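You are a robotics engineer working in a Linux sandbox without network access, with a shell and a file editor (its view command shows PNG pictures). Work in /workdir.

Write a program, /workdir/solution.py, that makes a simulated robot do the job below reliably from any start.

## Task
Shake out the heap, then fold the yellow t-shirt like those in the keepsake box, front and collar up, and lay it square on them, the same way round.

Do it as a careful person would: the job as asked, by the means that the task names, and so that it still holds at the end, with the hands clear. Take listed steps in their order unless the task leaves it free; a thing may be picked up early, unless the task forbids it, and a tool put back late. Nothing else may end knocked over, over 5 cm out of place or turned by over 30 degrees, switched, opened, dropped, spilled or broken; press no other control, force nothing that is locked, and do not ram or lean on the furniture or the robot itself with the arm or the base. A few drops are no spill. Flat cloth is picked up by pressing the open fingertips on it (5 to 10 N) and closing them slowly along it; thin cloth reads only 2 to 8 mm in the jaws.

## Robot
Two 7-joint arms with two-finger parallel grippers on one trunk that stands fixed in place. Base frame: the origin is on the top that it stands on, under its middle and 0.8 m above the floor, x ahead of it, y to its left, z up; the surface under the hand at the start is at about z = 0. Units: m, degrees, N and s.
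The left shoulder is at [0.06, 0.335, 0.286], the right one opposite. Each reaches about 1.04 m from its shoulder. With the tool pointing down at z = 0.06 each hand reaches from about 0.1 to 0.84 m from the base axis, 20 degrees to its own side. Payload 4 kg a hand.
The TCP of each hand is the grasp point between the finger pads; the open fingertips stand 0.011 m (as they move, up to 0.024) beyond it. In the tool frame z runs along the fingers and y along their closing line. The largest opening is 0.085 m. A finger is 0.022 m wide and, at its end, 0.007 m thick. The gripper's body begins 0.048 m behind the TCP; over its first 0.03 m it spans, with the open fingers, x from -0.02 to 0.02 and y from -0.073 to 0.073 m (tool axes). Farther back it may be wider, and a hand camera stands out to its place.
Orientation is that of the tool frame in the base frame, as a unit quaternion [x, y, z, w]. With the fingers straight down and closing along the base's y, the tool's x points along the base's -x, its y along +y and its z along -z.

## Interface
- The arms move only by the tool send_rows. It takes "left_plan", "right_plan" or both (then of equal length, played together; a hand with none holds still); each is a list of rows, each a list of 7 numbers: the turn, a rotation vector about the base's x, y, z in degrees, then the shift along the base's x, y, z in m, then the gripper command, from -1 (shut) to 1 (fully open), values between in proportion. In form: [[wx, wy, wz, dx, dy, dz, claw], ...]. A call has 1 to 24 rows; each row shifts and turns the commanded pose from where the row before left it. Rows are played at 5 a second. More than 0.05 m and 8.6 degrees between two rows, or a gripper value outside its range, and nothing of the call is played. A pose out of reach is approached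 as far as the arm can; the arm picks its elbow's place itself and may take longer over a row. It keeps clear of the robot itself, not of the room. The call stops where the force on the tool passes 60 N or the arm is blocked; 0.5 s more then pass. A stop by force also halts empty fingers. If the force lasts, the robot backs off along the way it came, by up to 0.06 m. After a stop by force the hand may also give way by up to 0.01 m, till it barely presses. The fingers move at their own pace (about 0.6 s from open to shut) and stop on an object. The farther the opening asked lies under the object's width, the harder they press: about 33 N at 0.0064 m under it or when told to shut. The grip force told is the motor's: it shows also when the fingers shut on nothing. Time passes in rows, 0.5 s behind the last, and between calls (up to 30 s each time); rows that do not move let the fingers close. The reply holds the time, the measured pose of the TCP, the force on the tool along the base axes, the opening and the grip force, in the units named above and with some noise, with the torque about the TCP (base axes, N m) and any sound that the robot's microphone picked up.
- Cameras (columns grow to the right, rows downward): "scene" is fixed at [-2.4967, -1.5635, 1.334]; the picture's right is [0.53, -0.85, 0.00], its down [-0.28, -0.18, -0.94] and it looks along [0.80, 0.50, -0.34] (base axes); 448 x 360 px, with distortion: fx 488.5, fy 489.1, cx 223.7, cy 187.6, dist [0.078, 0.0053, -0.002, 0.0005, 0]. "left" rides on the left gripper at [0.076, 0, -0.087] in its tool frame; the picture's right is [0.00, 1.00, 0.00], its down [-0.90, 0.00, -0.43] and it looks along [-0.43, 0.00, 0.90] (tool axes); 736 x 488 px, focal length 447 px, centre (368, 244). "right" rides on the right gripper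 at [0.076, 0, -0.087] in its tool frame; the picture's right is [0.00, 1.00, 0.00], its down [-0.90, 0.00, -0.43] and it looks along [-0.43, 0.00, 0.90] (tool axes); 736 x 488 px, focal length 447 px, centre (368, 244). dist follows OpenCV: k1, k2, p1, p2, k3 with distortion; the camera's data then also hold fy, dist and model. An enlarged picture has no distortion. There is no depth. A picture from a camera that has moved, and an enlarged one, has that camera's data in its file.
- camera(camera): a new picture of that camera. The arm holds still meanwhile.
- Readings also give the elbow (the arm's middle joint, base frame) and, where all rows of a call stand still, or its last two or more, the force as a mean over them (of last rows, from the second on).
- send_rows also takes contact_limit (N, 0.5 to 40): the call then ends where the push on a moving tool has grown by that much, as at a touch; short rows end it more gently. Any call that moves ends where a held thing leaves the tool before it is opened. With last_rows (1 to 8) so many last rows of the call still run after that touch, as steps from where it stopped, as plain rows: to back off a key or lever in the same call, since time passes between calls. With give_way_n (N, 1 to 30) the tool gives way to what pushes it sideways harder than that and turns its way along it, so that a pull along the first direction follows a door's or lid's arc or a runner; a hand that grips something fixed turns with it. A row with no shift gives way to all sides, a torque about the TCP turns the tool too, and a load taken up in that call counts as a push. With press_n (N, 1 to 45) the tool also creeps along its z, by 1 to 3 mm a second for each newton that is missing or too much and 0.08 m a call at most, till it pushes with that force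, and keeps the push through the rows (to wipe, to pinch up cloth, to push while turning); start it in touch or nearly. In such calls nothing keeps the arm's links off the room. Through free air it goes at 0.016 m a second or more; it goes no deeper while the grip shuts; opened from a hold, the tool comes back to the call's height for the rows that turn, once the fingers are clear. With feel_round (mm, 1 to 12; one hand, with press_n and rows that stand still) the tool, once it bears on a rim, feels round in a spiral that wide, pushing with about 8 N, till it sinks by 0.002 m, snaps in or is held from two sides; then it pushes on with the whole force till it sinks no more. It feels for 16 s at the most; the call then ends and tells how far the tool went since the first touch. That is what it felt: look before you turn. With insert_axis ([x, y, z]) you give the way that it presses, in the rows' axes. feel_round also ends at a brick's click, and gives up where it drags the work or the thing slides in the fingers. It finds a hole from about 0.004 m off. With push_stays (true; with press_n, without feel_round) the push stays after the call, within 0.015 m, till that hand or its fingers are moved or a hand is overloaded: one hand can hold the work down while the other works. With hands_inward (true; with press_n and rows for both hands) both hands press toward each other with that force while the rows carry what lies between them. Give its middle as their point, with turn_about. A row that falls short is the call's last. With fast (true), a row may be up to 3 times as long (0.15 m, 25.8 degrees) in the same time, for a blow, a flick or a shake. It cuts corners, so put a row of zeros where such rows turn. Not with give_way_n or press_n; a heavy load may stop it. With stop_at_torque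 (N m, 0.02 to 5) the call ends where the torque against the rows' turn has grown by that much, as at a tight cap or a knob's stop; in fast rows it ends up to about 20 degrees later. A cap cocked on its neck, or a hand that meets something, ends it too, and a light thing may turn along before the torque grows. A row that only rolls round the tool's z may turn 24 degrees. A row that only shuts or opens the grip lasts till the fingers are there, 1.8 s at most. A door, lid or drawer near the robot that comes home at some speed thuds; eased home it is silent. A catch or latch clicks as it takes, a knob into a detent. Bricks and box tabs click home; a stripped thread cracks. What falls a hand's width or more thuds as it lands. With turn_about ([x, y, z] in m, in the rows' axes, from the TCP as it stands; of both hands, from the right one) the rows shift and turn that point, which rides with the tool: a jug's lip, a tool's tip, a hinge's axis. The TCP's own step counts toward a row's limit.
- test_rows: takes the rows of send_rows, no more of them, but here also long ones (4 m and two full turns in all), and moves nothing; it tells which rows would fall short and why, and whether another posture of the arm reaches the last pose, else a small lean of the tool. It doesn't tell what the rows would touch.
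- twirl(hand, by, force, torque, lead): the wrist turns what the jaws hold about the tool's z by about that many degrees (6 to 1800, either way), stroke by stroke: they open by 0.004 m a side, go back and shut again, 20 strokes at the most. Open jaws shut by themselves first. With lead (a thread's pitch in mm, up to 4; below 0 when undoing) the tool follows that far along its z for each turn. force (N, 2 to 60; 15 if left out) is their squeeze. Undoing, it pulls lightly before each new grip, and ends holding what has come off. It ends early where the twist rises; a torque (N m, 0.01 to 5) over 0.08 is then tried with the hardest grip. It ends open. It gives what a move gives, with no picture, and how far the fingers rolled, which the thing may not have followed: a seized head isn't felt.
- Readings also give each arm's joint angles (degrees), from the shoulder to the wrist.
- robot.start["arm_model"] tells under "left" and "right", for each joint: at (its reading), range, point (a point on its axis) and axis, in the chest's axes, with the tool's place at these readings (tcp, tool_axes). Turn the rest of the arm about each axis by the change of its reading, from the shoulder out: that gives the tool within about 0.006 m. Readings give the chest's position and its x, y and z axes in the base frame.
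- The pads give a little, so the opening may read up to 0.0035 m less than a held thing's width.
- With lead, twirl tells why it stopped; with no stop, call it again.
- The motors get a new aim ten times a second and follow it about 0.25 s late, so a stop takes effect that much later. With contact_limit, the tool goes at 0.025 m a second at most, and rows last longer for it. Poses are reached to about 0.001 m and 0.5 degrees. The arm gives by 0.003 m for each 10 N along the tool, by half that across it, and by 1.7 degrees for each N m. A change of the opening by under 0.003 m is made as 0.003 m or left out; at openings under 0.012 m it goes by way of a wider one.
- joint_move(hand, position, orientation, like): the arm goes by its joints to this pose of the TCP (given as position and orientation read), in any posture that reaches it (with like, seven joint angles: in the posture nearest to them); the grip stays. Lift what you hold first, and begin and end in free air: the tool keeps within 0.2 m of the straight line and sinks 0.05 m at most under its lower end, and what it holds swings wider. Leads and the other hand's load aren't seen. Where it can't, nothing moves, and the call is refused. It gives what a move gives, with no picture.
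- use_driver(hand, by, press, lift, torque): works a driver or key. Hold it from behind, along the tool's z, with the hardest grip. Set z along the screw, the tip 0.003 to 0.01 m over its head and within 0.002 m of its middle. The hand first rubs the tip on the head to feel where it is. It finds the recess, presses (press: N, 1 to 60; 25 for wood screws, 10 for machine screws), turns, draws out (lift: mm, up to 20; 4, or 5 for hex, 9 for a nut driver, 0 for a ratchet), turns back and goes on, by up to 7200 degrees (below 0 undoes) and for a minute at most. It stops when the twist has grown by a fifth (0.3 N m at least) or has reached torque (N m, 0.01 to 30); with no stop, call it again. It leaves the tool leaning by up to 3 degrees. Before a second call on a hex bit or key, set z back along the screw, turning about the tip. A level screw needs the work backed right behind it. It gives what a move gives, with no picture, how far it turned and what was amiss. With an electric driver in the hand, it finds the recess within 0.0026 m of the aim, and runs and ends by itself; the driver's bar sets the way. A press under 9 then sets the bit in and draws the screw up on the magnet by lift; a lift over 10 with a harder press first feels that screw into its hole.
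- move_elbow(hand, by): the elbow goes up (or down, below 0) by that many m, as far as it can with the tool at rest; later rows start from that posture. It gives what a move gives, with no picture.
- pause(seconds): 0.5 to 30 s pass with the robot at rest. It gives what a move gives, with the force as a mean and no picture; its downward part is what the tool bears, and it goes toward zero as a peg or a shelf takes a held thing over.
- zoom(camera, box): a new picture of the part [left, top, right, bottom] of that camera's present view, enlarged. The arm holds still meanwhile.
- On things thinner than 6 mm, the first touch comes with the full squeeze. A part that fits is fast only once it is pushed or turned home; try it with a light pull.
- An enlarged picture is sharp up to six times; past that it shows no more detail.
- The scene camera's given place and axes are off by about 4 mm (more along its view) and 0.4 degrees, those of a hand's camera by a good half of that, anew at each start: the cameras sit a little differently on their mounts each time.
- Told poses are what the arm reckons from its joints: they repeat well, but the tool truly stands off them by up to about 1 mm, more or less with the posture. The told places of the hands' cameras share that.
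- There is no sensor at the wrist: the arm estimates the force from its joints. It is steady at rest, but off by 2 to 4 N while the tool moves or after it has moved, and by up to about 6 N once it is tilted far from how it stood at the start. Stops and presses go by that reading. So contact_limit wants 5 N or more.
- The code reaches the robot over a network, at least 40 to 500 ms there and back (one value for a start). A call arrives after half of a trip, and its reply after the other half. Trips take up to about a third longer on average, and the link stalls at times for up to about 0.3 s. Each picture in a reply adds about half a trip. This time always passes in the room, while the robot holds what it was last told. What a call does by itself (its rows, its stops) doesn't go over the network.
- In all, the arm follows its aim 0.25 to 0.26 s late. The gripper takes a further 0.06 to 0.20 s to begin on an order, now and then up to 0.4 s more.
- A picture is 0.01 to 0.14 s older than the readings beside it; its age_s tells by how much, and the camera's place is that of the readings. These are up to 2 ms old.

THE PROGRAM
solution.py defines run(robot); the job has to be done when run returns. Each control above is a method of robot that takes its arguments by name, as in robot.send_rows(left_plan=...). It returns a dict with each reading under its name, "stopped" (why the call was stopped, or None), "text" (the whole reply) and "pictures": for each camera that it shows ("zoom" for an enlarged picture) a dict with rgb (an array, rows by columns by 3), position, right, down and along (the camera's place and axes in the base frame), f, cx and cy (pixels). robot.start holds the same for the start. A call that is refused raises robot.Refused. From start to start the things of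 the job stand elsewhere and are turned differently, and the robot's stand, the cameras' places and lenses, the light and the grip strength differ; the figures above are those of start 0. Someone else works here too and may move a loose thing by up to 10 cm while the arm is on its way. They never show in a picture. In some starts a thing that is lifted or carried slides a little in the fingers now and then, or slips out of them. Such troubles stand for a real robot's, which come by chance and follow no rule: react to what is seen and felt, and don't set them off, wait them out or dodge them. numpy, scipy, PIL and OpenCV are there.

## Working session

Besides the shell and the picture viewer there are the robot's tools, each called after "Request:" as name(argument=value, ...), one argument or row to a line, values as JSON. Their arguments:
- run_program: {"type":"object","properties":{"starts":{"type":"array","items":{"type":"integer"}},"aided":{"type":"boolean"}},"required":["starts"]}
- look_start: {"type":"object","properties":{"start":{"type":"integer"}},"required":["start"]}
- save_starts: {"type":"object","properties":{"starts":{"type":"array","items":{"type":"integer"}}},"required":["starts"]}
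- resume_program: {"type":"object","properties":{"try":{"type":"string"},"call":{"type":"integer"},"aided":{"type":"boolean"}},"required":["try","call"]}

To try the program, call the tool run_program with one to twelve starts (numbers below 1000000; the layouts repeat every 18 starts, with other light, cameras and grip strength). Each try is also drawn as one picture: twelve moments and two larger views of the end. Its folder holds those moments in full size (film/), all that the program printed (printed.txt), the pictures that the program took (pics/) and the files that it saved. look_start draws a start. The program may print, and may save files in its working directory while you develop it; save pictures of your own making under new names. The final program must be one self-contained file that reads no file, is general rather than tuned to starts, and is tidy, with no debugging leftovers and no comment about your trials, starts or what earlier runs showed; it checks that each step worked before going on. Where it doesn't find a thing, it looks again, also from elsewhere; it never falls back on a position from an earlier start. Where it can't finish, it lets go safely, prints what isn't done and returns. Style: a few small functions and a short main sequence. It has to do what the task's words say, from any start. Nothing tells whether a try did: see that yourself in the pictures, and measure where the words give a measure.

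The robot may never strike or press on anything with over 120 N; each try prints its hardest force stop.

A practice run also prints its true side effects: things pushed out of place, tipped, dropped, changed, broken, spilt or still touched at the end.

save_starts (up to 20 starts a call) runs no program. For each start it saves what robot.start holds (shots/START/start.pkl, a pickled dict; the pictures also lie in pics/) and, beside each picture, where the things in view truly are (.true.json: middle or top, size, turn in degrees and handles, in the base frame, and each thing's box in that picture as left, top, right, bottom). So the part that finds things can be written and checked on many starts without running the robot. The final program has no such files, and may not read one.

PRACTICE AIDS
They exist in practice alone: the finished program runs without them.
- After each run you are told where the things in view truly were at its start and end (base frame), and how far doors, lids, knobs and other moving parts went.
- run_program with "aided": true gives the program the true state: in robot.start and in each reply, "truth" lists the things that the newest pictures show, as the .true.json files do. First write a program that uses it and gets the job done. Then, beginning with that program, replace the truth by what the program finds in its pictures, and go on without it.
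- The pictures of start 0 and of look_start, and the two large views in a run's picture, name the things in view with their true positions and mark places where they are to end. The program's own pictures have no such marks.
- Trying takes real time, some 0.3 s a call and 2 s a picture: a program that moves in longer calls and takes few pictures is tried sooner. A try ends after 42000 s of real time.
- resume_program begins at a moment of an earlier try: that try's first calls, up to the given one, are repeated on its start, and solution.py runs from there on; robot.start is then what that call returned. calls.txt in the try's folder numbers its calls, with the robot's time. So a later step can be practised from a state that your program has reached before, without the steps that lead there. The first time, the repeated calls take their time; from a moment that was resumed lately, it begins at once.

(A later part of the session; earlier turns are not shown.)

```bash
cd /workdir && cat lib.py
```

```text
import numpy as np, pickle, time, cv2
from scipy.spatial.transform import Rotation as Rot

_f = open('log.txt', 'w'); _t0 = time.time()
def print(*a):
    _f.write('[%4.0f] ' % (time.time() - _t0) + ' '.join(map(str, a)) + '\n'); _f.flush()
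np.set_printoptions(precision=3, suppress=True, linewidth=200)

def pose(x, y, z, heading=0.0, lean=(0.0, 0.0)):
    return np.array([x, y, z, heading, *lean], float)

def attitude(p):
    return Rot.from_rotvec([p[5], -p[4], 0], degrees=True) * Rot.from_euler('xz', [180, p[3]], degrees=True)

def unit(deg): return np.array([np.cos(np.radians(deg)), np.sin(np.radians(deg))])
def bearing(v): return np.degrees(np.arctan2(v[1], v[0]))
def wrap(a, period=360): return (a + period / 2) % period - period / 2

def eye_pose(eye, heading, pitch=0.0):
    """camera at eye; pitch 0 looks straight down, pitch>0 looks toward heading"""
    p = pose(0, 0, 0, heading, unit(heading) * (25.5 + pitch))
    p[:3] = np.array(eye) - attitude(p).apply([0.076, 0, -0.087])
    return p

STRICT = True
class Short(Exception): pass

class Bot:
    def __init__(s, robot, ahead):
        s.r = robot; s.st = dict(robot.start); s.ahead = ahead
        s.M = np.array([ahead, ahead, 1.0]); s.Q = Rot.from_euler('z', 0 if ahead > 0 else 180, degrees=True)
        s.name = {k: 'left' if k * ahead > 0 else 'right' for k in (1, -1)}
        s.base = {k: np.array([0.06 * ahead, 0.33 * k]) for k in (1, -1)}
        s.gap = {k: (s.get(k, 'finger_gap') if s.get(k, 'finger_gap') > 0.015 else 0.0) for k in (1, -1)}
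    def get(s, k, what): return s.st[s.name[k] + '_' + what]
    def pos(s, k): return s.M * s.get(k, 'position')
    def rot(s, k): return s.Q * Rot.from_quat(s.get(k, 'orientation'))
    def pose(s, k):
        z = s.rot(k).apply([0, 0, 1]); n = np.hypot(z[0], z[1])
        lean = z[:2] / max(n, 1e-9) * np.degrees(np.arctan2(n, -z[2]))
        x = (Rot.from_rotvec([-lean[1], lean[0], 0], degrees=True) * s.rot(k)).apply([1, 0, 0])
        ref = 0
        q = s.get(k, 'joint angles')
        az = bearing((s.pos(k) - 0.31 * z)[:2] - s.base[k])
        ref = az - q[6] * (1 if s.name[k] == 'left' else -1)
        return pose(*s.pos(k), ref + wrap(bearing(x) - ref), lean)
    def up(s, r):
        s.st.update(r)
        if r.get('stopped'): print('STOPPED', r['stopped'])
        return r
    def show(s, tag=''):
        print(tag, 't', s.st['t'], *[f"{k:+d}:{s.pose(k)[:3]}{s.pose(k)[3:].round().astype(int)} F{s.M*s.get(k,'contact_force')} gap{s.get(k,'finger_gap')} q{np.round(s.get(k,'joint angles')).astype(int).tolist()}".replace('  ',' ') for k in (1, -1)])
    def truth(s):
        T = s.st.get('truth', [])
        for t in T.get('things', []) if isinstance(T, dict) else T:
            if 'yellow' in t['name']:
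                t = {k: (s.M * np.array(v) if k in ('centre', 'corners', 'own_corners', 'neck') else v) for k, v in t.items() if k not in ('name', 'box')}
                print('TRUTH', *[f'{k}={np.round(v,3).tolist() if not isinstance(v,str) else v}' for k, v in t.items() if k != 'corners']); return t
    def rows(s, plans, **kw):
        """plans: side -> rows [w3, d3, gap] in the table frame"""
        n = len(next(iter(plans.values())))
        for i in range(0, n, 24):
            args = {s.name[k] + '_plan': [[*map(float, s.M * x[:3]), *map(float, s.M * x[3:6]), float(np.clip(x[6] / .0425 - 1, -1, 1))] for x in map(np.array, p[i:i + 24])] for k, p in plans.items()}
            r = s.up(s.r.send_rows(**args, **kw))
            if r.get('stopped'): break
        return r
    def path(s, ways, step=.045, turn=7.5, **kw):
        cur = {k: s.pose(k) for k in ways}; plans = {k: [] for k in ways}
        for i in range(len(next(iter(ways.values())))):
            n = 1
            for k in ways:
                d = ways[k][i] - cur[k]
                n = max(n, int(np.ceil(np.linalg.norm(d[:3]) / step)), int(np.ceil((abs(d[3]) + np.linalg.norm(d[4:])) / turn)))
            for k in ways:
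                P = np.linspace(cur[k], ways[k][i], n + 1); cur[k] = ways[k][i]
                plans[k] += [[*(attitude(b) * attitude(a).inv()).as_rotvec(degrees=True), *(b - a)[:3], s.gap[k]] for a, b in zip(P, P[1:])]
        r = s.rows(plans, **kw)
        miss = max(np.linalg.norm(s.pos(k) - w[-1][:3]) for k, w in ways.items())
        if miss > .012 and not kw.get('contact_limit'):
            print('SHORT', round(miss, 3), {k: w[-1] for k, w in ways.items()}, [l for l in r['text'].split('\n') if not l.startswith(('left_','right_','t:','chest'))]); s.show('short')
            if STRICT: raise Short
        return r
    def go(s, goal, **kw):
        return s.path({k: [g] for k, g in goal.items()}, **kw)
    def grip(s, gaps, n=1, **kw):
        plans = {k: [[0] * 6 + [v] for v in np.linspace(s.gap[k], g, n + 1)[1:]] for k, g in gaps.items()}
        s.gap.update(gaps)
        return s.rows(plans, **kw)
    def pinch(s, hands, force=7, n=3):
        s.rows({k: [[0] * 6 + [s.gap[k]]] * 3 for k in hands}, press_n=force); s.show('pressed')
        s.grip({k: 0 for k in hands}, n, press_n=force); s.show('pinched')
    def pic(s, cam, tag=None):
        cam = s.name.get(cam, cam)
        r = s.r.camera(camera=cam); s.st.update({k: v for k, v in r.items() if k == 'truth'}); p = dict(r['pictures'][cam])
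        for k in ('position', 'right', 'down', 'along'): p[k] = s.M * p[k]
        return p
    def jm(s, k, q):
        m = s.r.start['arm_model'][s.name[k]]
        R = np.eye(3); t = np.zeros(3)
        for p, a, d in zip(m['point'], m['axis'], np.radians(np.array(q) - m['at'])):
            p = np.array(p); Rj = Rot.from_rotvec(np.array(a) / np.linalg.norm(a) * d).as_matrix(); t = t + R @ (p - Rj @ p); R = R @ Rj
        p = R @ m['tcp'] + t + [0, 0, .2857]; o = Rot.from_matrix(R @ np.array(m['tool_axes']).T).as_quat()
        try:
            s.up(s.r.joint_move(hand=s.name[k], position=p.tolist(), orientation=o.tolist(), like=list(map(float, q)))); return True
        except s.r.Refused as e:
            print('REFUSED', k, q, e); return False
    def ready(s):
        if s.ahead < 0:
            for k in (1, -1):
                for q in ([0, 0, 0, 40, 0, 40, 0], [0, 0, -90, 30, 0, 40, 0], [0, 0, -160, 40, 0, 60, 0], [0, -15, -160, 90, 0, 75, 0]): s.jm(k, q)
        s.show('start')
        s.go({k: pose(.36, .22 * k, .3, -20 * k) for k in (1, -1)}); s.show('ready')

def layout(robot):
    if robot.start['t'] > 1: return 1 if robot.start['left_position'][0] + robot.start['right_position'][0] > 0 else -1
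    return 1 if robot.start['left_position'][1] > 0.3 else -1

def yellow(rgb):
    hsv = cv2.cvtColor(cv2.GaussianBlur(rgb, (0, 0), 1).astype(np.float32) / 255, cv2.COLOR_RGB2HSV)
    m = (hsv[..., 0] > 38) & (hsv[..., 0] < 62) & (hsv[..., 1] > .42) & (hsv[..., 2] > .1)
    return cv2.morphologyEx(m.astype(np.uint8), cv2.MORPH_OPEN, np.ones((3, 3), np.uint8))

def project(pic, P):
    d = np.asarray(P) - pic['position']; w = d @ pic['along']
    return np.stack([pic['cx'] + pic['f'] * (d @ pic['right']) / w, pic['cy'] + pic['f'] * (d @ pic['down']) / w], -1)

def rays(pic, u, v):
    d = pic['along'] + np.multiply.outer((u - pic['cx']) / pic['f'], pic['right']) + np.multiply.outer((v - pic['cy']) / pic['f'], pic['down'])
    return d / np.linalg.norm(d, axis=-1, keepdims=True)

def lowest_tip(pics, top):
    base = pics[1]['position'] - pics[0]['position']; base /= np.linalg.norm(base)
    fwd = top - pics[0]['position']; fwd[2] = 0; fwd -= base * (fwd @ base); dist = np.linalg.norm(fwd); fwd /= dist
    up = np.cross(base, fwd); up *= np.sign(up[2])
    A = np.zeros((3, 3)); r = np.zeros(3); lows = []
    for p in pics:
        n, lab, st, _ = cv2.connectedComponentsWithStats(yellow(p['rgb']))
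        if n < 2: return None
        v, u = np.nonzero(lab == 1 + np.argmax(st[1:, 4])); d = rays(p, u, v)
        h = dist * (d @ up) / (d @ fwd); lows.append(h.min())
        m = d[h < h.min() + .015].mean(0); m /= np.linalg.norm(m)
        N = np.eye(3) - np.outer(m, m); A += N; r += N @ p['position']
    print('lows', np.array(lows))
    return np.linalg.solve(A, r)

def tips(gap): return .024 - .013 * (gap / .085) ** 2.2

def fit(b, k, p, rmin=.265, pitch=False):
    p = p.copy(); out = p[:2] - b.base[k]; out /= np.linalg.norm(out)
    if pitch: out = unit(p[3]) * np.sign(unit(p[3]) @ out)
    for _ in range(60):
        w = p[:3] - .31 * attitude(p).apply([0, 0, 1]) - [*b.base[k], .286]
        if np.linalg.norm(w) >= rmin: break
        p[4:] -= out
    return p

def shake(b, hands, amp=.06, n=2):
    sh = [[0, 0, 0, 0, 0, amp, 0], [0] * 7, [0, 0, 0, 0, 0, -amp, 0], [0] * 7] * n
    b.rows({k: sh for k in hands}, fast=True)

def touch_z(p, gap):
    R = attitude(p)
    return max(R.apply([x, y, tips(gap)])[2] * -1 for x in (-.011, .011) for y in (-gap / 2 - .004, gap / 2 + .004))

def quick_pinch(b, goal, gap=.04, sink=.0005, n=5):
    for k in goal: b.gap[k] = gap
    b.path({k: [np.r_[p[:2], .065, p[3:]], np.r_[p[:2], touch_z(p, gap) + .012, p[3:]], np.r_[p[:2], touch_z(p, gap) - sink, p[3:]]] for k, p in goal.items()}); b.show('down')
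    G = np.linspace(gap, 0, n + 1)
    b.rows({k: [[0, 0, 0, 0, 0, touch_z(p, g1) - touch_z(p, g0) + 1e-4, g1] for g0, g1 in zip(G, G[1:])] + [[0, 0, 0, 0, 0, 1e-4, 0]] for k, p in goal.items()})
    for k in goal: b.gap[k] = 0
    b.show('shut')

GX, GY, RES = (-.2, .6), (-.4, .8), .002
def topview(pic, z=.003):
    X, Y = np.meshgrid(np.arange(*GX, RES), np.arange(*GY, RES))
    uv = project(pic, np.dstack([X, Y, np.full_like(X, z)])).astype(np.float32)
    return cv2.remap(pic['rgb'], uv[..., 0], uv[..., 1], cv2.INTER_LINEAR)

def outline(pic, z=.003):
    cs, _ = cv2.findContours(yellow(pic['rgb']), cv2.RETR_EXTERNAL, cv2.CHAIN_APPROX_NONE)
    c = max(cs, key=cv2.contourArea)[:, 0].astype(float); d = rays(pic, c[:, 0], c[:, 1])
    return (pic['position'] + d * ((z - pic['position'][2]) / d[:, 2])[:, None])[:, :2]

def survey(b, X=.26):
    b.gap = {1: .085, -1: .085}
    up = {k: np.r_[b.pos(k)[:2], max(b.pos(k)[2], .12), b.pose(k)[3:]] for k in (1, -1)}
    b.path({-1: [up[-1], eye_pose([X, .03, .62], 90)], 1: [up[1], pose(.36, .42, .25, 0)]})
    pic = b.pic(-1); b.n = getattr(b, 'n', 0) + 1; b.show('survey'); b.truth()
    cv2.imwrite('top%d_%d.png' % (int(b.st['t']), b.n), topview(pic)[50:400, 75:375, ::-1])
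    return pic

def jaw_heading(b, k, at, closing, prefer=None):
    ref = bearing(at[:2] - b.base[k]) if prefer is None else prefer
    return ref + wrap(bearing(closing) + 90 - ref, 180)

def shut(b, hands, n=4):
    b.rows({k: [[0, 0, 0, 0, 0, .0006 * (-1) ** i, 0] for i in range(n)] for k in hands})
    for k in hands: b.gap[k] = 0

def release(b, hands, gap=.025, back=.07):
    plans = {}
    for k in hands:
        z = b.rot(k).apply([0, 0, 1]); b.gap[k] = gap
        plans[k] = [[0, 0, 0, *(-z * d), gap] for d in (.001, .001, .001, .01, .02, back - .033)]
    b.rows(plans)

def tip(p, reach=.02):
    q = p.copy(); q[:3] -= reach * attitude(p).apply([0, 0, 1]); return q

def cloth(pic, z=.003):
    m = yellow(topview(pic, z)); n, lab, st, _ = cv2.connectedComponentsWithStats(m)
    v, u = np.nonzero(lab == 1 + np.argmax(st[1:, 4]))
    return np.c_[GX[0] + u * RES, GY[0] + v * RES]

def frame(P, lo=.03, hi=.17):
    """hem centre, along, across, half width, from the two side edges between lo and hi above the hem"""
    a = np.array([1.0, 0])
    for _ in range(3):
        c = np.array([-a[1], a[0]]); u, v = P @ a, P @ c; u0 = np.percentile(u, .5)
        U = np.arange(u0 + lo, u0 + hi, .01)
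        E = np.array([[v[abs(u - x) < .004].min(), v[abs(u - x) < .004].max()] for x in U])
        mid = E.mean(1); i, j = np.triu_indices(len(U), 3)
        a, a0 = unit(bearing(a) + np.degrees(np.median((mid[j] - mid[i]) / (U[j] - U[i])))), a
    vm = np.median(mid); hem = np.median([u[abs(v - vm - d) < .004].min() for d in np.arange(-.04, .041, .01)])
    return a0 * hem + c * vm, a0, c, np.median(E[:, 1] - E[:, 0]) / 2

def pinch_tips(b, goal, gap=.03, sink=0.):
    g = {k: tip(p, .0235) for k, p in goal.items()}
    for k, p in g.items():
        b.gap[k] = gap
        b.path({k: [np.r_[p[:2] + (b.pos(k) - p[:3])[:2] * .3, .16, p[3:]], np.r_[p[:2], .07, p[3:]]]})
    quick_pinch(b, g, gap, sink, 3)

def wait(b):
    b.go({k: fit(b, k, pose(.36, .25 * k, .24, 0)) for k in (1, -1)})

def low(b, k, p, rmin=.27):
    """lean a fingertip pose about its closing axis until the wrist is far enough from the shoulder"""
    p = p.copy()
    for _ in range(45):
        if np.linalg.norm(p[:3] - .33 * attitude(p).apply([0, 0, 1]) - [*b.base[k], .286]) >= rmin: break
        p[4:] -= unit(p[3])
    return p

def arc(b, ends, height, n=6):
    def at(p, q, h, t):
        w = (1 - np.cos(np.pi * t)) / 2
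        return p + (q - p) * w + [0, 0, h * np.sin(np.pi * t) ** .8 if t < 1 else 0, 0, 0, 0]
    b.path({k: [tip(low(b, k, at(p, q, height[k], t))) for t in np.linspace(0, 1, n + 1)[1:]] for k, (p, q) in ends.items()}, step=.03)

def swing(b, ends, n=7, flat=.92):
    """carry fingertip poses p to q over a taut arc"""
    def at(p, q, t):
        d = np.linalg.norm(q[:2] - p[:2]); r = (d * d + q[2] ** 2) / (2 * d); phi = t * (np.pi - np.arcsin(q[2] / r))
        out = p + (q - p) * t
        out[:2] = p[:2] + (q - p)[:2] / d * r * (1 - np.cos(phi)); out[2] = r * np.sin(phi) * (flat if t < 1 else 1)
        return out
    b.path({k: [tip(low(b, k, at(p, q, t))) for t in np.linspace(0, 1, n + 1)[1:]] for k, (p, q) in ends.items()}, step=.03)

def base_frame(P, a=(1., 0)):
    """middle of the straight near edge, along, across, half length of that edge"""
    a = np.array(a)
    for _ in range(3):
        c = np.array([-a[1], a[0]]); u, v = P @ a, P @ c; V = np.median(v) + np.arange(-.06, .061, .01)
        U = np.array([u[abs(v - x) < .004].min() for x in V]); i, j = np.triu_indices(len(V), 4)
        a, a0 = unit(bearing(a) - np.degrees(np.median((U[j] - U[i]) / (V[j] - V[i])))), a
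    near = v[u < np.median(U) + .02]
    return a0 * np.median(U) + c * (near.min() + near.max()) / 2, a0, c, np.ptp(near) / 2

def reach(b, k, q, rmin=.27):
    q = q.copy()
    for _ in range(60):
        if np.linalg.norm(q[:3] - .33 * attitude(q).apply([0, 0, 1]) - [*b.base[k], .286]) >= rmin: break
        q[4:] -= unit(bearing(q[:2] - b.base[k]))
    return q

def probe(b, ways, step=.045, turn=7.5):
    cur = {k: b.pose(k) for k in ways}; plans = {k: [] for k in ways}
    for i in range(len(next(iter(ways.values())))):
        n = max(max(1, int(np.ceil(np.linalg.norm((ways[k][i] - cur[k])[:3]) / step))) for k in ways)
        for k in ways:
            P = np.linspace(cur[k], ways[k][i], n + 1); cur[k] = ways[k][i]
            plans[k] += [[*map(float, b.M * (attitude(q) * attitude(p).inv()).as_rotvec(degrees=True)), *map(float, b.M * (q - p)[:3]), -1] for p, q in zip(P, P[1:])]
    r = b.r.test_rows(**{b.name[k] + '_plan': p for k, p in plans.items()})
    return r['text']

def stroke(b, g, g0, g1, n=5):
    G = np.r_[np.linspace(g0, g1, n + 1), g1]
    b.rows({k: [[0, 0, (1.2, -1.2)[i % 2] * (i < n // 2 * 2), 0, 0, touch_z(p, y) - touch_z(p, x), y] for i, (x, y) in enumerate(zip(G, G[1:]))] for k, p in g.items()})
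    for k in g: b.gap[k] = g1

def pinch3(b, goal, gap, need, sink=.0015):
    g = {k: tip(p, .0235) for k, p in goal.items()}
    for k in g: b.gap[k] = gap
    b.path({k: [np.r_[p[:2] + (b.pos(k) - p[:3])[:2] * .3, .14, p[3:]], np.r_[p[:2], .06, p[3:]]] for k, p in g.items()})
    for i in range(3):
        b.path({k: [np.r_[p[:2], touch_z(p, b.gap[k]) + .008, p[3:]], np.r_[p[:2], touch_z(p, b.gap[k]) - sink - .001 * i, p[3:]]] for k, p in g.items()})
        f0 = [b.get(k, 'contact_force')[2] for k in g]; t0 = b.st['t']
        stroke(b, g, gap, 0, 6)
        print('pinch F', f0, [b.get(k, 'contact_force')[2] for k in g], 'dt', round(b.st['t'] - t0, 1), 'gap', [b.get(k, 'finger_gap') for k in g])
        g = {k: p for k, p in g.items() if b.get(k, 'finger_gap') < need[k]}
        if not g or i == 2: return not g
        b.go({k: b.pose(k) + [0, 0, .003, 0, 0, 0] for k in g}); stroke(b, g, 0, gap + .004, 2)
```

```bash
cd /workdir && for f in e5.py e6.py e14.py e15.py e17.py e18.py; do echo "#### $f"; cat $f; done; cat mk.sh view.py off.py; ls runs
```

```text
#### e5.py
X0, Y0 = .30, .03

def holder(b, k, z): return fit(b, k, pose(X0, Y0, z, -75 * k, unit(-75 * k) * 60))
def watch(b, k, z, dx): return pose(X0 + dx, Y0 + .22 * k, z, -90 * k, (0, -90 * k))

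def regrasp(b, k):
    b.gap[k] = .085
    pics = []
    for dx in (.15, .02):
        b.go({k: watch(b, k, .25, dx)}); pics.append(b.pic(k))
    b.truth()
    tip = lowest_tip(pics, b.pos(-k)); print('tip', tip, 'length', np.linalg.norm(tip - b.pos(-k)))
    hp = b.pose(-k) + [0, 0, .22 - tip[2], 0, 0, 0]
    g = fit(b, k, pose(tip[0], tip[1] + .004 * k, .22 + .008, -90 * k, (0, -90 * k)))
    back = g.copy(); back[:3] -= .12 * attitude(g).apply([0, 0, 1])
    b.path({k: [back, g], -k: [hp, hp]}); b.show('at tip')
    shut(b, [k], 5); b.show('gripped')
    return np.linalg.norm(b.pos(1) - b.pos(-1))

def level(b, L, z=.42, x=X0, lean=50, head=None):
    return {k: fit(b, k, pose(x, Y0 + k * L / 2, z, head[k] if head else -60 * k, unit(-90 * k) * lean)) for k in (1, -1)}

def lay(b, lv, drop, xend, endlean=0):
    way = [(xend - drop + .02, drop + .03, 0), (xend - drop * .55, drop * .6, 0), (xend - .03, .06, endlean), (xend, .035, endlean)]
    b.path({k: [fit(b, k, np.r_[x, p[1], z, p[3], p[4] * 0 - l, p[5]]) for x, z, l in way] for k, p in lv.items()}, step=.035); b.show('laid')
    release(b, [1, -1])

def run(robot):
    b = Bot(robot, layout(robot)); b.ready(); t = b.truth()
    variant = int(round(robot.start['left_position'][2] * 1e4)) % 2
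    XE = .385 if b.ahead < 0 else .43
    c = t['centre'][:2] + [.055, 0]
    p = fit(b, 1, pose(*c, .03, bearing(c - b.base[1])))
    b.go({-1: watch(b, -1, .25, .15), 1: p + [.03, 0, .12, 0, 0, 0]})
    quick_pinch(b, {1: p}, .05, -.006, 3)
    b.path({1: [p + [.04, 0, .15, 0, 0, 0], holder(b, 1, .56)]}); b.show('lifted')
    shake(b, [1], .09)
    L = regrasp(b, -1)
    b.go(level(b, L * .6)); b.gap[1] = .085
    b.path({1: [b.pose(1) + [0, .002, 0, 0, 0, 0], b.pose(1) + [0, .004, 0, 0, 0, 0], b.pose(1) + [0, .006, 0, 0, 0, 0], watch(b, 1, .25, .15)], -1: [b.pose(-1)] * 3 + [holder(b, -1, .64)]}); b.show('swapped')
    L = regrasp(b, 1)
    lv = level(b, L - .012, .36, .26); b.go(lv); b.show('level')
    lay(b, lv, .2, XE - .04)
    P = outline(survey(b)); ctr = P.mean(0)
    D = np.linalg.norm(P[:, None] - P[None], axis=2); i, j = np.unravel_index(D.argmax(), D.shape)
    m = np.argmax(D[i] + D[j]); far, near = (i, j) if D[m, i] > D[m, j] else (j, i)
    pair = sorted([P[m], P[far]], key=lambda q: -q[1]); print('pair', pair, 'variant', variant)
    goal = {}
    for k, q in zip((1, -1), pair):
        loc = P[np.linalg.norm(P - q, axis=1) < .04].mean(0); u = (loc - q) / np.linalg.norm(loc - q)
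        at = q + u * .014
        goal[k] = fit(b, k, pose(*at, .03, jaw_heading(b, k, at, [-u[1], u[0]], -70 * k)))
    b.go({k: g + [0, 0, .12, 0, 0, 0] for k, g in goal.items()})
    quick_pinch(b, goal, .04, .0005, 3)
    L = np.linalg.norm(b.pos(1) - b.pos(-1))
    lv = level(b, L, .42, .28, 35, {1: -90, -1: 90})
    b.path({k: [goal[k] + [0, 0, .1, 0, 0, 0], lv[k]] for k in lv}); shake(b, lv, .08); b.show('sleeves'); b.pic(1); b.pic(-1); b.truth()
    lay(b, lv, .25, XE - .04, 20)
    survey(b); t = b.truth()
    h = sorted(t['own_corners'][:2, :2], key=lambda q: -q[1]); along = t['neck'][:2] - np.mean(h, 0); along /= np.linalg.norm(along)
    across = (h[0] - h[1]) / np.linalg.norm(h[0] - h[1])
    goal = {}
    for k, q in zip((1, -1), h):
        at = q + along * (.006 if variant else .014) - across * k * .012
        goal[k] = fit(b, k, pose(*at, .03, jaw_heading(b, k, at, along, -90 * k), (0, -15 * k)))
    b.go({k: g + [0.02, 0, .12, 0, 0, 0] for k, g in goal.items()})
    quick_pinch(b, goal, .04, .0005, 3); b.pic(1)
    L = np.linalg.norm(b.pos(1) - b.pos(-1))
    lv = level(b, L + .005, .42, .27, 25, {1: -90, -1: 90})
    b.path({k: [goal[k] + [0.03, 0, .1, 0, 0, 0], lv[k]] for k in lv}); shake(b, lv, .08); b.show('hem'); b.pic(1); b.pic(-1); b.truth()
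    lay(b, lv, .27, XE, 20)
    survey(b)
#### e6.py
def run(robot):
    b = Bot(robot, layout(robot)); b.show('resume'); t = b.truth()
    if t is None: b.pic(-1); t = b.truth()
    mode = 'keep' if b.ahead > 0 else ('swing' if b.st['t'] < 135 else 'plain')
    h = sorted(t['own_corners'][:2, :2], key=lambda q: -q[1])
    across = (h[0] - h[1]) / np.linalg.norm(h[0] - h[1]); along = np.array([across[1], -across[0]])
    goal = {}
    for k, q in zip((1, -1), h):
        at = q + along * .004 - across * k * .022
        goal[k] = fit(b, k, pose(*at, .03, bearing(along), -along * 10), pitch=True)
    b.go({k: g + [0.03, 0, .12, 0, 0, 0] for k, g in goal.items()})
    quick_pinch(b, goal, .03, 0, 3); b.pic(1)
    L = np.linalg.norm(b.pos(1) - b.pos(-1)) + .012; Y0 = .04
    def both(x, z, lean): return {k: fit(b, k, pose(x, Y0 + k * L / 2, z, 0, (lean, 0)), pitch=True) for k in (1, -1)}
    def way(pts, **kw): b.path({k: [both(*p)[k] for p in pts] for k in (1, -1)}, **kw)
    way([(.22, .15, -10), (.30, .40, -10)]); shake(b, [1, -1], .05); b.show('hem'); b.pic(1); b.truth()
    if mode == 'keep':
        way([(.47, .38, 0)]); way([(.44, .34, 0), (.30, .22, 0), (.16, .07, -10), (.13, .028, -15)], step=.03)
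    elif mode == 'swing':
        way([(.30, .39, -20)])
        way([(.22, .39, -20), (.13, .38, -20), (.16, .34, -20), (.22, .27, -25), (.28, .2, -30), (.34, .13, -35), (.385, .06, -45), (.40, .03, -55)], step=.14, turn=24, fast=True)
    else:
        way([(.13, .38, -20)]); way([(.16, .34, -20), (.28, .22, -30), (.385, .07, -55), (.405, .03, -60)], step=.03)
    b.show('laid'); b.pic(1)
    release(b, [1, -1], .03)
    survey(b)
#### e14.py
def half(b, P):
    o, a, c, hw = frame(P); u, v = (P - o) @ a, (P - o) @ c; print('flat', o, a, hw, np.percentile(u, 99.9))
    uf = .19; edge = {k: (v * k)[abs(u - .16) < .01].max() - .016 for k in (1, -1)}
    def at(k, du, z, pull=0):
        return pose(*(o + a * (uf + du) + c * k * (edge[k] + pull)), z, bearing(-c * k), (0, 0))
    def fitted(k, *p):
        q = at(k, *p)
        for _ in range(40):
            if np.linalg.norm(q[:3] - .33 * attitude(q).apply([0, 0, 1]) - [*b.base[k], .286]) >= .27: break
            q[4:] -= unit(bearing(q[:2] - b.base[k]))
        return q
    wait(b)
    pinch_tips(b, {k: fitted(k, 0, 0) for k in (1, -1)}, .03)
    def way(pts): b.path({k: [tip(fitted(k, du, z, .003)) for du, z in pts] for k in (1, -1)}, step=.035)
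    way([(.02, .03), (.07, .1), (.14, .2)]); b.show('up'); b.pic(1)
    way([(.115, .165), (.02, .055), (-.015, .026), (-.03, .012)]); b.show('down')
    b.gap = {1: .03, -1: .03}
    b.path({k: [tip(fitted(k, -.03 + du, z)) for du, z in ((-.001, .013), (-.002, .014), (-.003, .015), (-.01, .045), (-.015, .1))] for k in (1, -1)})
    wait(b)

def run(robot):
    b = Bot(robot, layout(robot)); b.show('resume')
    half(b, cloth(b.pic(-1)))
    P = cloth(survey(b), .006); o, a, c, hw = frame(P, .02, .05); print('half', o, a, hw, np.percentile((P - o) @ a, 99.9))
#### e15.py
def run(robot):
    b = Bot(robot, layout(robot)); b.show('resume')
    P = cloth(b.pic(-1), .006); o, a, c, hw = base_frame(P); u, v = (P - o) @ a, (P - o) @ c
    top = u[abs(v + .078) < .004].max(); print('half', o, a, hw, u.max(), top)
    U = {1: .014, -1: top - .016}
    def at(k, v, z, pull=0):
        return pose(*(o + a * (U[k] - k * pull) + c * v), z, bearing(a), a * (8 if k > 0 else -12))
    wait(b)
    pinch_tips(b, {k: at(k, -.078, 0) for k in (1, -1)}, .036); b.pic(1)
    def way(pts): b.path({k: [tip(at(k, v, z, .003)) for v, z in pts] for k in (1, -1)}, step=.03)
    way([(-.065, .03), (-.06, .31)]); b.show('up'); b.pic(1); b.pic('scene')
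    way([(-.04, .285), (.1, .15)]); b.show('turn'); b.pic(1)
    way([(.075, .145), (.04, .115), (-.028, .045), (-.06, .028), (-.072, .018)]); b.show('down')
    b.gap = {1: .028, -1: .028}
    b.path({k: [tip(at(k, -.072 + dv, z)) for dv, z in ((-.001, .019), (-.002, .02), (-.003, .021), (-.01, .05), (-.015, .1))] for k in (1, -1)})
    wait(b)
    P = cloth(survey(b), .012); o, a, c, hw = base_frame(P); print('packet', o, a, hw, np.ptp((P - o) @ a), np.ptp((P - o) @ c))
#### e17.py
def run(robot):
    b = Bot(robot, layout(robot)); b.show('resume')
    P = cloth(b.pic(-1), .006); o, a, c, hw = base_frame(P); u, v = (P - o) @ a, (P - o) @ c
    V = -.083; top = u[abs(v - V) < .004].max(); print('half', o, a, hw, u.max(), top)
    U = {1: .014, -1: top - .018}
    wait(b)
    pinch3(b, {k: pose(*(o + a * U[k] + c * V), 0, bearing(a), a * (8 if k > 0 else -8)) for k in (1, -1)}, .044, {1: .004, -1: .006})
    span = U[-1] - U[1] + .005
    def both(mid, z, turn, toward, lean):
        d = unit(turn); n = pose(*(mid - d * span / 2), z, turn, d * 8)
        while np.linalg.norm(n[:3] - .33 * attitude(n).apply([0, 0, 1]) - [*b.base[1], .286]) < .275: n[4:] += d
        f = pose(*(mid + d * span / 2 - unit(toward) * .006 * np.sin(np.radians(lean))), z, turn, unit(toward) * lean)
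        return {1: tip(n), -1: tip(f)}
    def way(W, **kw): b.path({k: [w[k] for w in W] for k in (1, -1)}, **kw)
    mid = o + a * (U[1] + U[-1]) / 2 + c * V; t = bearing(a)
    pile, pt, pz = np.array([.029, .526]), 1., .045
    m = pile + unit(pt) * ((U[1] + U[-1]) / 2 - u.max() / 2 + .004)
    def on(v, z, toward, lean): return both(m + unit(pt + 90) * v, pz + z, pt, toward, lean)
    way([both(mid + c * .012, .03, t, 180, 8), both(mid + c * .03, .33, t, 140, 20), both(np.array([.33, .28]), .39, 0, 100, 55), both(np.array([.25, .48]), .39, 0, 102, 75),
         both(m + [.1, -.01], .385, 0, 112, 75), on(-.06, .32, 122, 75)]); b.show('over'); b.pic(1)
    way([on(-.04, .291, 120, 76), on(.107, .157, 108, 85)], step=.03); b.show('turn'); b.pic(1)
    way([on(.082, .152, 110, 82), on(.045, .12, 114, 76), on(-.027, .047, 122, 62), on(-.058, .028, 128, 55), on(-.07, .018, 130, 52)], step=.03); b.show('down'); b.pic(1)
    b.gap = {1: .028, -1: .028}
    way([on(-.071, .019, 130, 52), on(-.072, .02, 130, 52), on(-.074, .021, 130, 52)]); 
    z = {k: b.rot(k).apply([0, 0, 1]) for k in (1, -1)}
    b.path({k: [b.pose(k) + [*(-z[k] * d + [0, 0, h]), 0, 0, 0] for d, h in ((.03, .005), (.08, .04))] for k in (1, -1)}, step=.02)
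    b.gap = {1: .085, -1: .085}
    b.go({-1: pose(.3, .15, .25, 0, (0, 30)), 1: eye_pose([*(pile + [0, .03]), .42], 0)})
    pic = b.pic(1); b.show('look'); b.truth(); b.pic('scene')
    cv2.imwrite('pile.png', topview(pic, .055)[370:560, 20:210, ::-1])
#### e18.py
def pinch2(b, goal, gap, sink, n=7):
    for k in goal: b.gap[k] = gap
    g = {k: tip(p, .0235) for k, p in goal.items()}
    b.path({k: [np.r_[p[:2], .06, p[3:]], np.r_[p[:2], touch_z(p, gap) + .01, p[3:]], np.r_[p[:2], touch_z(p, gap) - sink, p[3:]]] for k, p in g.items()})
    f0 = [b.get(k, 'contact_force')[2] for k in goal]; t0 = b.st['t']
    G = np.r_[np.linspace(gap, 0, n + 1), 0, 0]
    b.rows({k: [[0, 0, 0, *(unit(p[3]) * .0006 * (-1) ** i), touch_z(p, g1) - touch_z(p, g0), g1] for i, (g0, g1) in enumerate(zip(G, G[1:]))] for k, p in g.items()})
    for k in goal: b.gap[k] = 0
    print('F', f0, [b.get(k, 'contact_force')[2] for k in goal], 'dt', round(b.st['t'] - t0, 1), 'gap', [b.get(k, 'finger_gap') for k in goal])
    return g

def run(robot):
    b = Bot(robot, layout(robot)); b.show('resume')
    P = cloth(b.pic(-1), .006); o, a, c, hw = base_frame(P); u, v = (P - o) @ a, (P - o) @ c
    top = {k: u[abs(v - k * .088) < .004].max() for k in (1, -1)}; print(top)
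    b.go({k: pose(.38, .05 + .16 * k, .15, 0) for k in (1, -1)})
    for lean, gap, sink in ((0, .036, 0), (12, .036, 0), (0, .036, .003), (0, .05, .001), (12, .036, .003), (0, .036, -.001)):
        print('TEST', lean, gap, sink)
        g = pinch2(b, {k: pose(*(o + a * (top[k] - .016) + c * k * .088), 0, bearing(a), -a * lean) for k in (1, -1)}, gap, sink)
        b.go({k: np.r_[p[:2], .06, p[3:]] for k, p in g.items()}); print('lifted', [b.get(k, 'finger_gap') for k in g])
        b.pic(1); b.pic(-1); t = b.truth()
        b.go({k: np.r_[p[:2], touch_z(p, 0) + .002, p[3:]] for k, p in g.items()})
        G = np.r_[np.linspace(0, gap + .004, 5), gap + .004]
        b.rows({k: [[0, 0, 0, *(unit(p[3]) * .0006 * (-1) ** i), touch_z(p, g1) - touch_z(p, g0), g1] for i, (g0, g1) in enumerate(zip(G, G[1:]))] + [[0, 0, 0, 0, 0, .02, G[-1]]] for k, p in g.items()})
    b.gap = {1: .04, -1: .04}; survey(b)
#!/bin/bash
cat lib.py "$1" > solution.py
import sys,cv2,numpy as np,glob
# view.py width files... : top views are cropped, hand pictures shrunk; one row per 3 items
w=int(sys.argv[1]); cols=int(sys.argv[2]); ims=[]
for f in [f for a in sys.argv[3:] for f in sorted(glob.glob(a)) if f.endswith("png")]:
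    i=cv2.imread(f)
    if i.shape[:2]==(350,300): i=i[55:305,25:275]
    k=min(w/i.shape[1],w/i.shape[0]); j=cv2.resize(i,None,fx=k,fy=k,interpolation=cv2.INTER_AREA if k<1 else cv2.INTER_CUBIC)[:w,:w]
    cv2.putText(j,'/'.join(f.split('/')[1:])[:-4].replace('pics/','').replace('start','s'),(3,13),0,.42,(0,0,255),1); ims.append(np.pad(j,((0,0),(0,w-j.shape[1]),(0,0))))
rows=[]
for r in range(0,len(ims),cols):
    R=ims[r:r+cols]; H=max(i.shape[0] for i in R); R=np.hstack([np.pad(i,((0,H-i.shape[0]),(0,0),(0,0))) for i in R]); rows.append(np.pad(R,((0,0),(0,w*cols-R.shape[1]),(0,0))))
cv2.imwrite('my/a.png',np.vstack(rows))
import json,glob,sys,numpy as np,cv2
src=open('/workdir/lib.py').read().replace("_f = open('log.txt', 'w')","_f = sys.stdout"); exec(src)
def load(f,ahead=1):
    j=json.load(open(f[:-4]+'.json')); p=dict(j); p['rgb']=cv2.imread(f)[...,::-1].copy(); M=np.array([ahead,ahead,1.])
    for k in ('position','right','down','along'): p[k]=M*np.array(j[k])
    return p
002_start1
003_start8
004_start8
005_start13
005_start14
005_start15
006_start13
006_start8
006_start9
007_start1
007_start15
007_start3
007_start5
007_start8
007_start9
008_start15
008_start2
008_start8
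008_start9
009_start9
010_start15
011_start9
012_start9
013_start9
014_start9
015_start9
016_start9
017_start9
018_start9
019_start9
020_start15
020_start9
021_start9
022_start9
023_start9
```

```bash
cd /workdir && ls runs/023_start9 runs/023_start9/pics runs/023_start9/film && cat runs/023_start9/log.txt | cut -c1-400 && cat shots/0/pics/*scene.true.json | head -c 3000
```

```text
runs/023_start9:
calls.txt
film
film.png
log.txt
pics
pile.png
printed.txt
solution.py

runs/023_start9/film:
00_148s.png
01_148s.png
02_156s.png
03_156s.png
04_166s.png
05_166s.png
06_176s.png
07_176s.png
08_180s.png
09_180s.png
10_180s.png
11_180s.png

runs/023_start9/pics:
088_right.json
088_right.png
089_right.json
089_right.png
098_left.json
098_left.png
100_left.json
100_left.png
102_left.json
102_left.png
107_left.json
107_left.png
108_scene.json
108_scene.png
[   0] resume t 148.4 +1:[0.36 0.42 0.25][0 0 0] F[-0.3 0.6 0.9] gap0.0851 q[34, 6, 56, 114, -5, 63, 24] -1:[ 0.259 -0.001 0.508][90 0 25] F[-0.5 -0.3 1.7] gap0.0851 q[-41, 13, -106, 77, 2, 84, 27]
[   1] half [0.233 0.062] [0.995 0.1  ] 0.1475638979954121 0.19542145089029186 0.17969733148268094
[  94] pinch F [13.1, 9.6] [10.9, 9.6] dt 2.0 gap [0.0059, 0.0067]
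[ 261] over t 167.1 +1:[-0.056 0.465 0.381][1 8 0] F[ 2.9 2.1 -0.8] gap0.0053 q[-7, -58, 30, 106, 25, 117, 39] -1:[0.113 0.445 0.365][ 1 -40 64] F[0.3 2.2 0.5] gap0.0059 q[38, 64, -74, 74, 1, 17, -59]
[ 343] turn t 170.5 +1:[-0.058 0.632 0.223][1 7 0] F[0.7 1.8 1.3] gap0.0053 q[9, -62, 68, 114, 50, 91, 48] -1:[0.106 0.609 0.205][ 1 -27 80] F[0.2 2.6 2.3] gap0.0053 q[57, 95, -88, 50, 21, 1, -35]
[ 443] down t 174.1 +1:[-0.06  0.455 0.082][ 1 22 0] F[1.9 2.8 1.8] gap0.0053 q[-21, -88, 72, 140, 55, 88, 58] -1:[0.113 0.443 0.075][ 1 -33 40] F[0.2 1.6 1.5] gap0.0053 q[49, 76, -53, 64, 4, 27, -59]
[ 499] look t 179.6 +1:[-0.002 0.555 0.309][ 0 26 0] F[-1.6 3.1 0. ] gap0.0851 q[-7, -59, 56, 112, 25, 90, 57] -1:[0.301 0.149 0.251][ 0 0 30] F[ 0.8 -0.2 1.4] gap0.0851 q[19, 26, -48, 102, 8, 33, -65]
[ 499] TRUTH centre=[0.034, 0.526, 0.059] top_z=0.088 own_corners=[[0.124, 0.572, 0.046], [0.107, 0.509, 0.051], [0.039, 0.562, 0.063], [0.049, 0.536, 0.046]] lies_open=0.29 neck=[0.129, 0.505, 0.05]
{"time_s": 0.0, "things": [{"name": "small yellow t-shirt", "centre": [0.089, 0.173, 0.023], "corners": [[-0.025, 0.152, 0.013], [0.171, 0.085, 0.005], [0.155, 0.271, 0.004], [-0.002, 0.242, 0.023]], "top_z": 0.06, "own_corners": [[0.163, 0.227, 0.002], [0.075, 0.253, 0.015], [0.003, 0.232, 0.011], [0.161, 0.094, 0.001]], "lies_open": 0.24, "neck": [-0.023, 0.161, 0.015], "box": [194, 210, 221, 226]}, {"name": "rubber stamp", "centre": [0.42, 0.51, 0.039], "size": [0.062, 0.032, 0.078], "yaw": 90.0, "tilt": 0, "foot_top_z": [0.0, 0.078], "handles": [[0.42, 0.51, 0.061]], "box": [195, 188, 201, 198]}, {"name": "label printer print key", "centre": [0.484, 0.597, 0.029], "handles": [[0.484, 0.597, 0.032]], "moves": "slides", "axis": [0.0, 0.0, -1.0], "now": -0.0, "shut_open": [0.0, 0.003]}, {"name":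 "label printer delete key", "centre": [0.538, 0.597, 0.029], "handles": [[0.538, 0.597, 0.032]], "moves": "slides", "axis": [0.0, 0.0, -1.0], "now": -0.0, "shut_open": [0.0, 0.003]}, {"name": "label printer r key", "centre": [0.511, 0.628, 0.029], "handles": [[0.511, 0.628, 0.032]], "moves": "slides", "axis": [0.0, 0.0, -1.0], "now": -0.0, "shut_open": [0.0, 0.003]}, {"name": "label printer z key", "centre": [0.484, 0.65, 0.029], "handles": [[0.484, 0.65, 0.032]], "moves": "slides", "axis": [0.0, 0.0, -1.0], "now": -0.0, "shut_open": [0.0, 0.003]}, {"name": "label printer i key", "centre": [0.538, 0.628, 0.029], "handles": [[0.538, 0.628, 0.032]], "moves": "slides", "axis": [0.0, 0.0, -1.0], "now": -0.0, "shut_open": [0.0, 0.003]}, {"name": "label printer q key", "centre": [0.511, 0.65, 0.029], "handles": [[0.511, 0.65, 0.032]], "moves": "slides", "axis": [0.0, 0.0, -1.0], "now": -0.0, "shut_open": [0.0, 0.003]}, {"name": "label printer y key", "centre": [0.484, 0.673, 0.029], "handles": [[0.484, 0.673, 0.032]], "moves": "slides", "axis": [0.0, 0.0, -1.0], "now": -0.0, "shut_open": [0.0, 0.003]}, {"name": "label printer h key", "centre": [0.538, 0.65, 0.029], "handles": [[0.538, 0.65, 0.032]], "moves": "slides", "axis": [0.0, 0.0, -1.0], "now": -0.0, "shut_open": [0.0, 0.003]}, {"name": "label printer p key", "centre": [0.511, 0.673, 0.029], "handles": [[0.511, 0.673, 0.032]], "moves": "slides", "axis": [0.0, 0.0, -1.0], "now": -0.0, "shut_open": [0.0, 0.003]}, {"name": "tape lid", "centre": [0.605, 0.634, 0.053], "handles": [[0.558, 0.635, 0.053]], "moves": "turns", "axis": [0.0, 1.0, 0.0], "pivot": [0.65, 0.7, 0.052], "now": -0.0, "shut_open": [0.0, 105.0], "box": [196, 179, 206, 183]}, {"name": "label printer x key", "centre": [0.484, 0.695, 0.029], "handles": [[0.484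, 0.695, 0.032]], "moves": "slides", "axis": [0.0, 0.0, -1.0], "now": -0.0, "shut_open": [0.0, 0.003]}, {"name": "label printer g key", "centre": [0.538, 0.673, 0.029], "handles": [[0.538, 0.673, 0.032]], "moves": "slides", "axis": [0.0, 0.0, -1.0], "now": -0.0, "shut_open": [0.0, 0.003]}, {"name": "label printer o key", "centre": [0.511, 0.695, 0.029], "handles": [[0.511, 0.695, 0.032]],
```

View /workdir/start0/pics/000_scene.png

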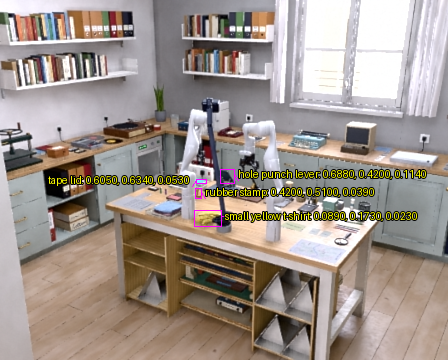

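```bash
cd /workdir && python3 view.py 480 3 runs/023_start9/pics/089_right.png runs/023_start9/pics/098_left.png runs/023_start9/pics/100_left.png runs/023_start9/pics/102_left.png runs/023_start9/pics/107_left.png runs/023_start9/pile.png
```

```text
(no output)
```

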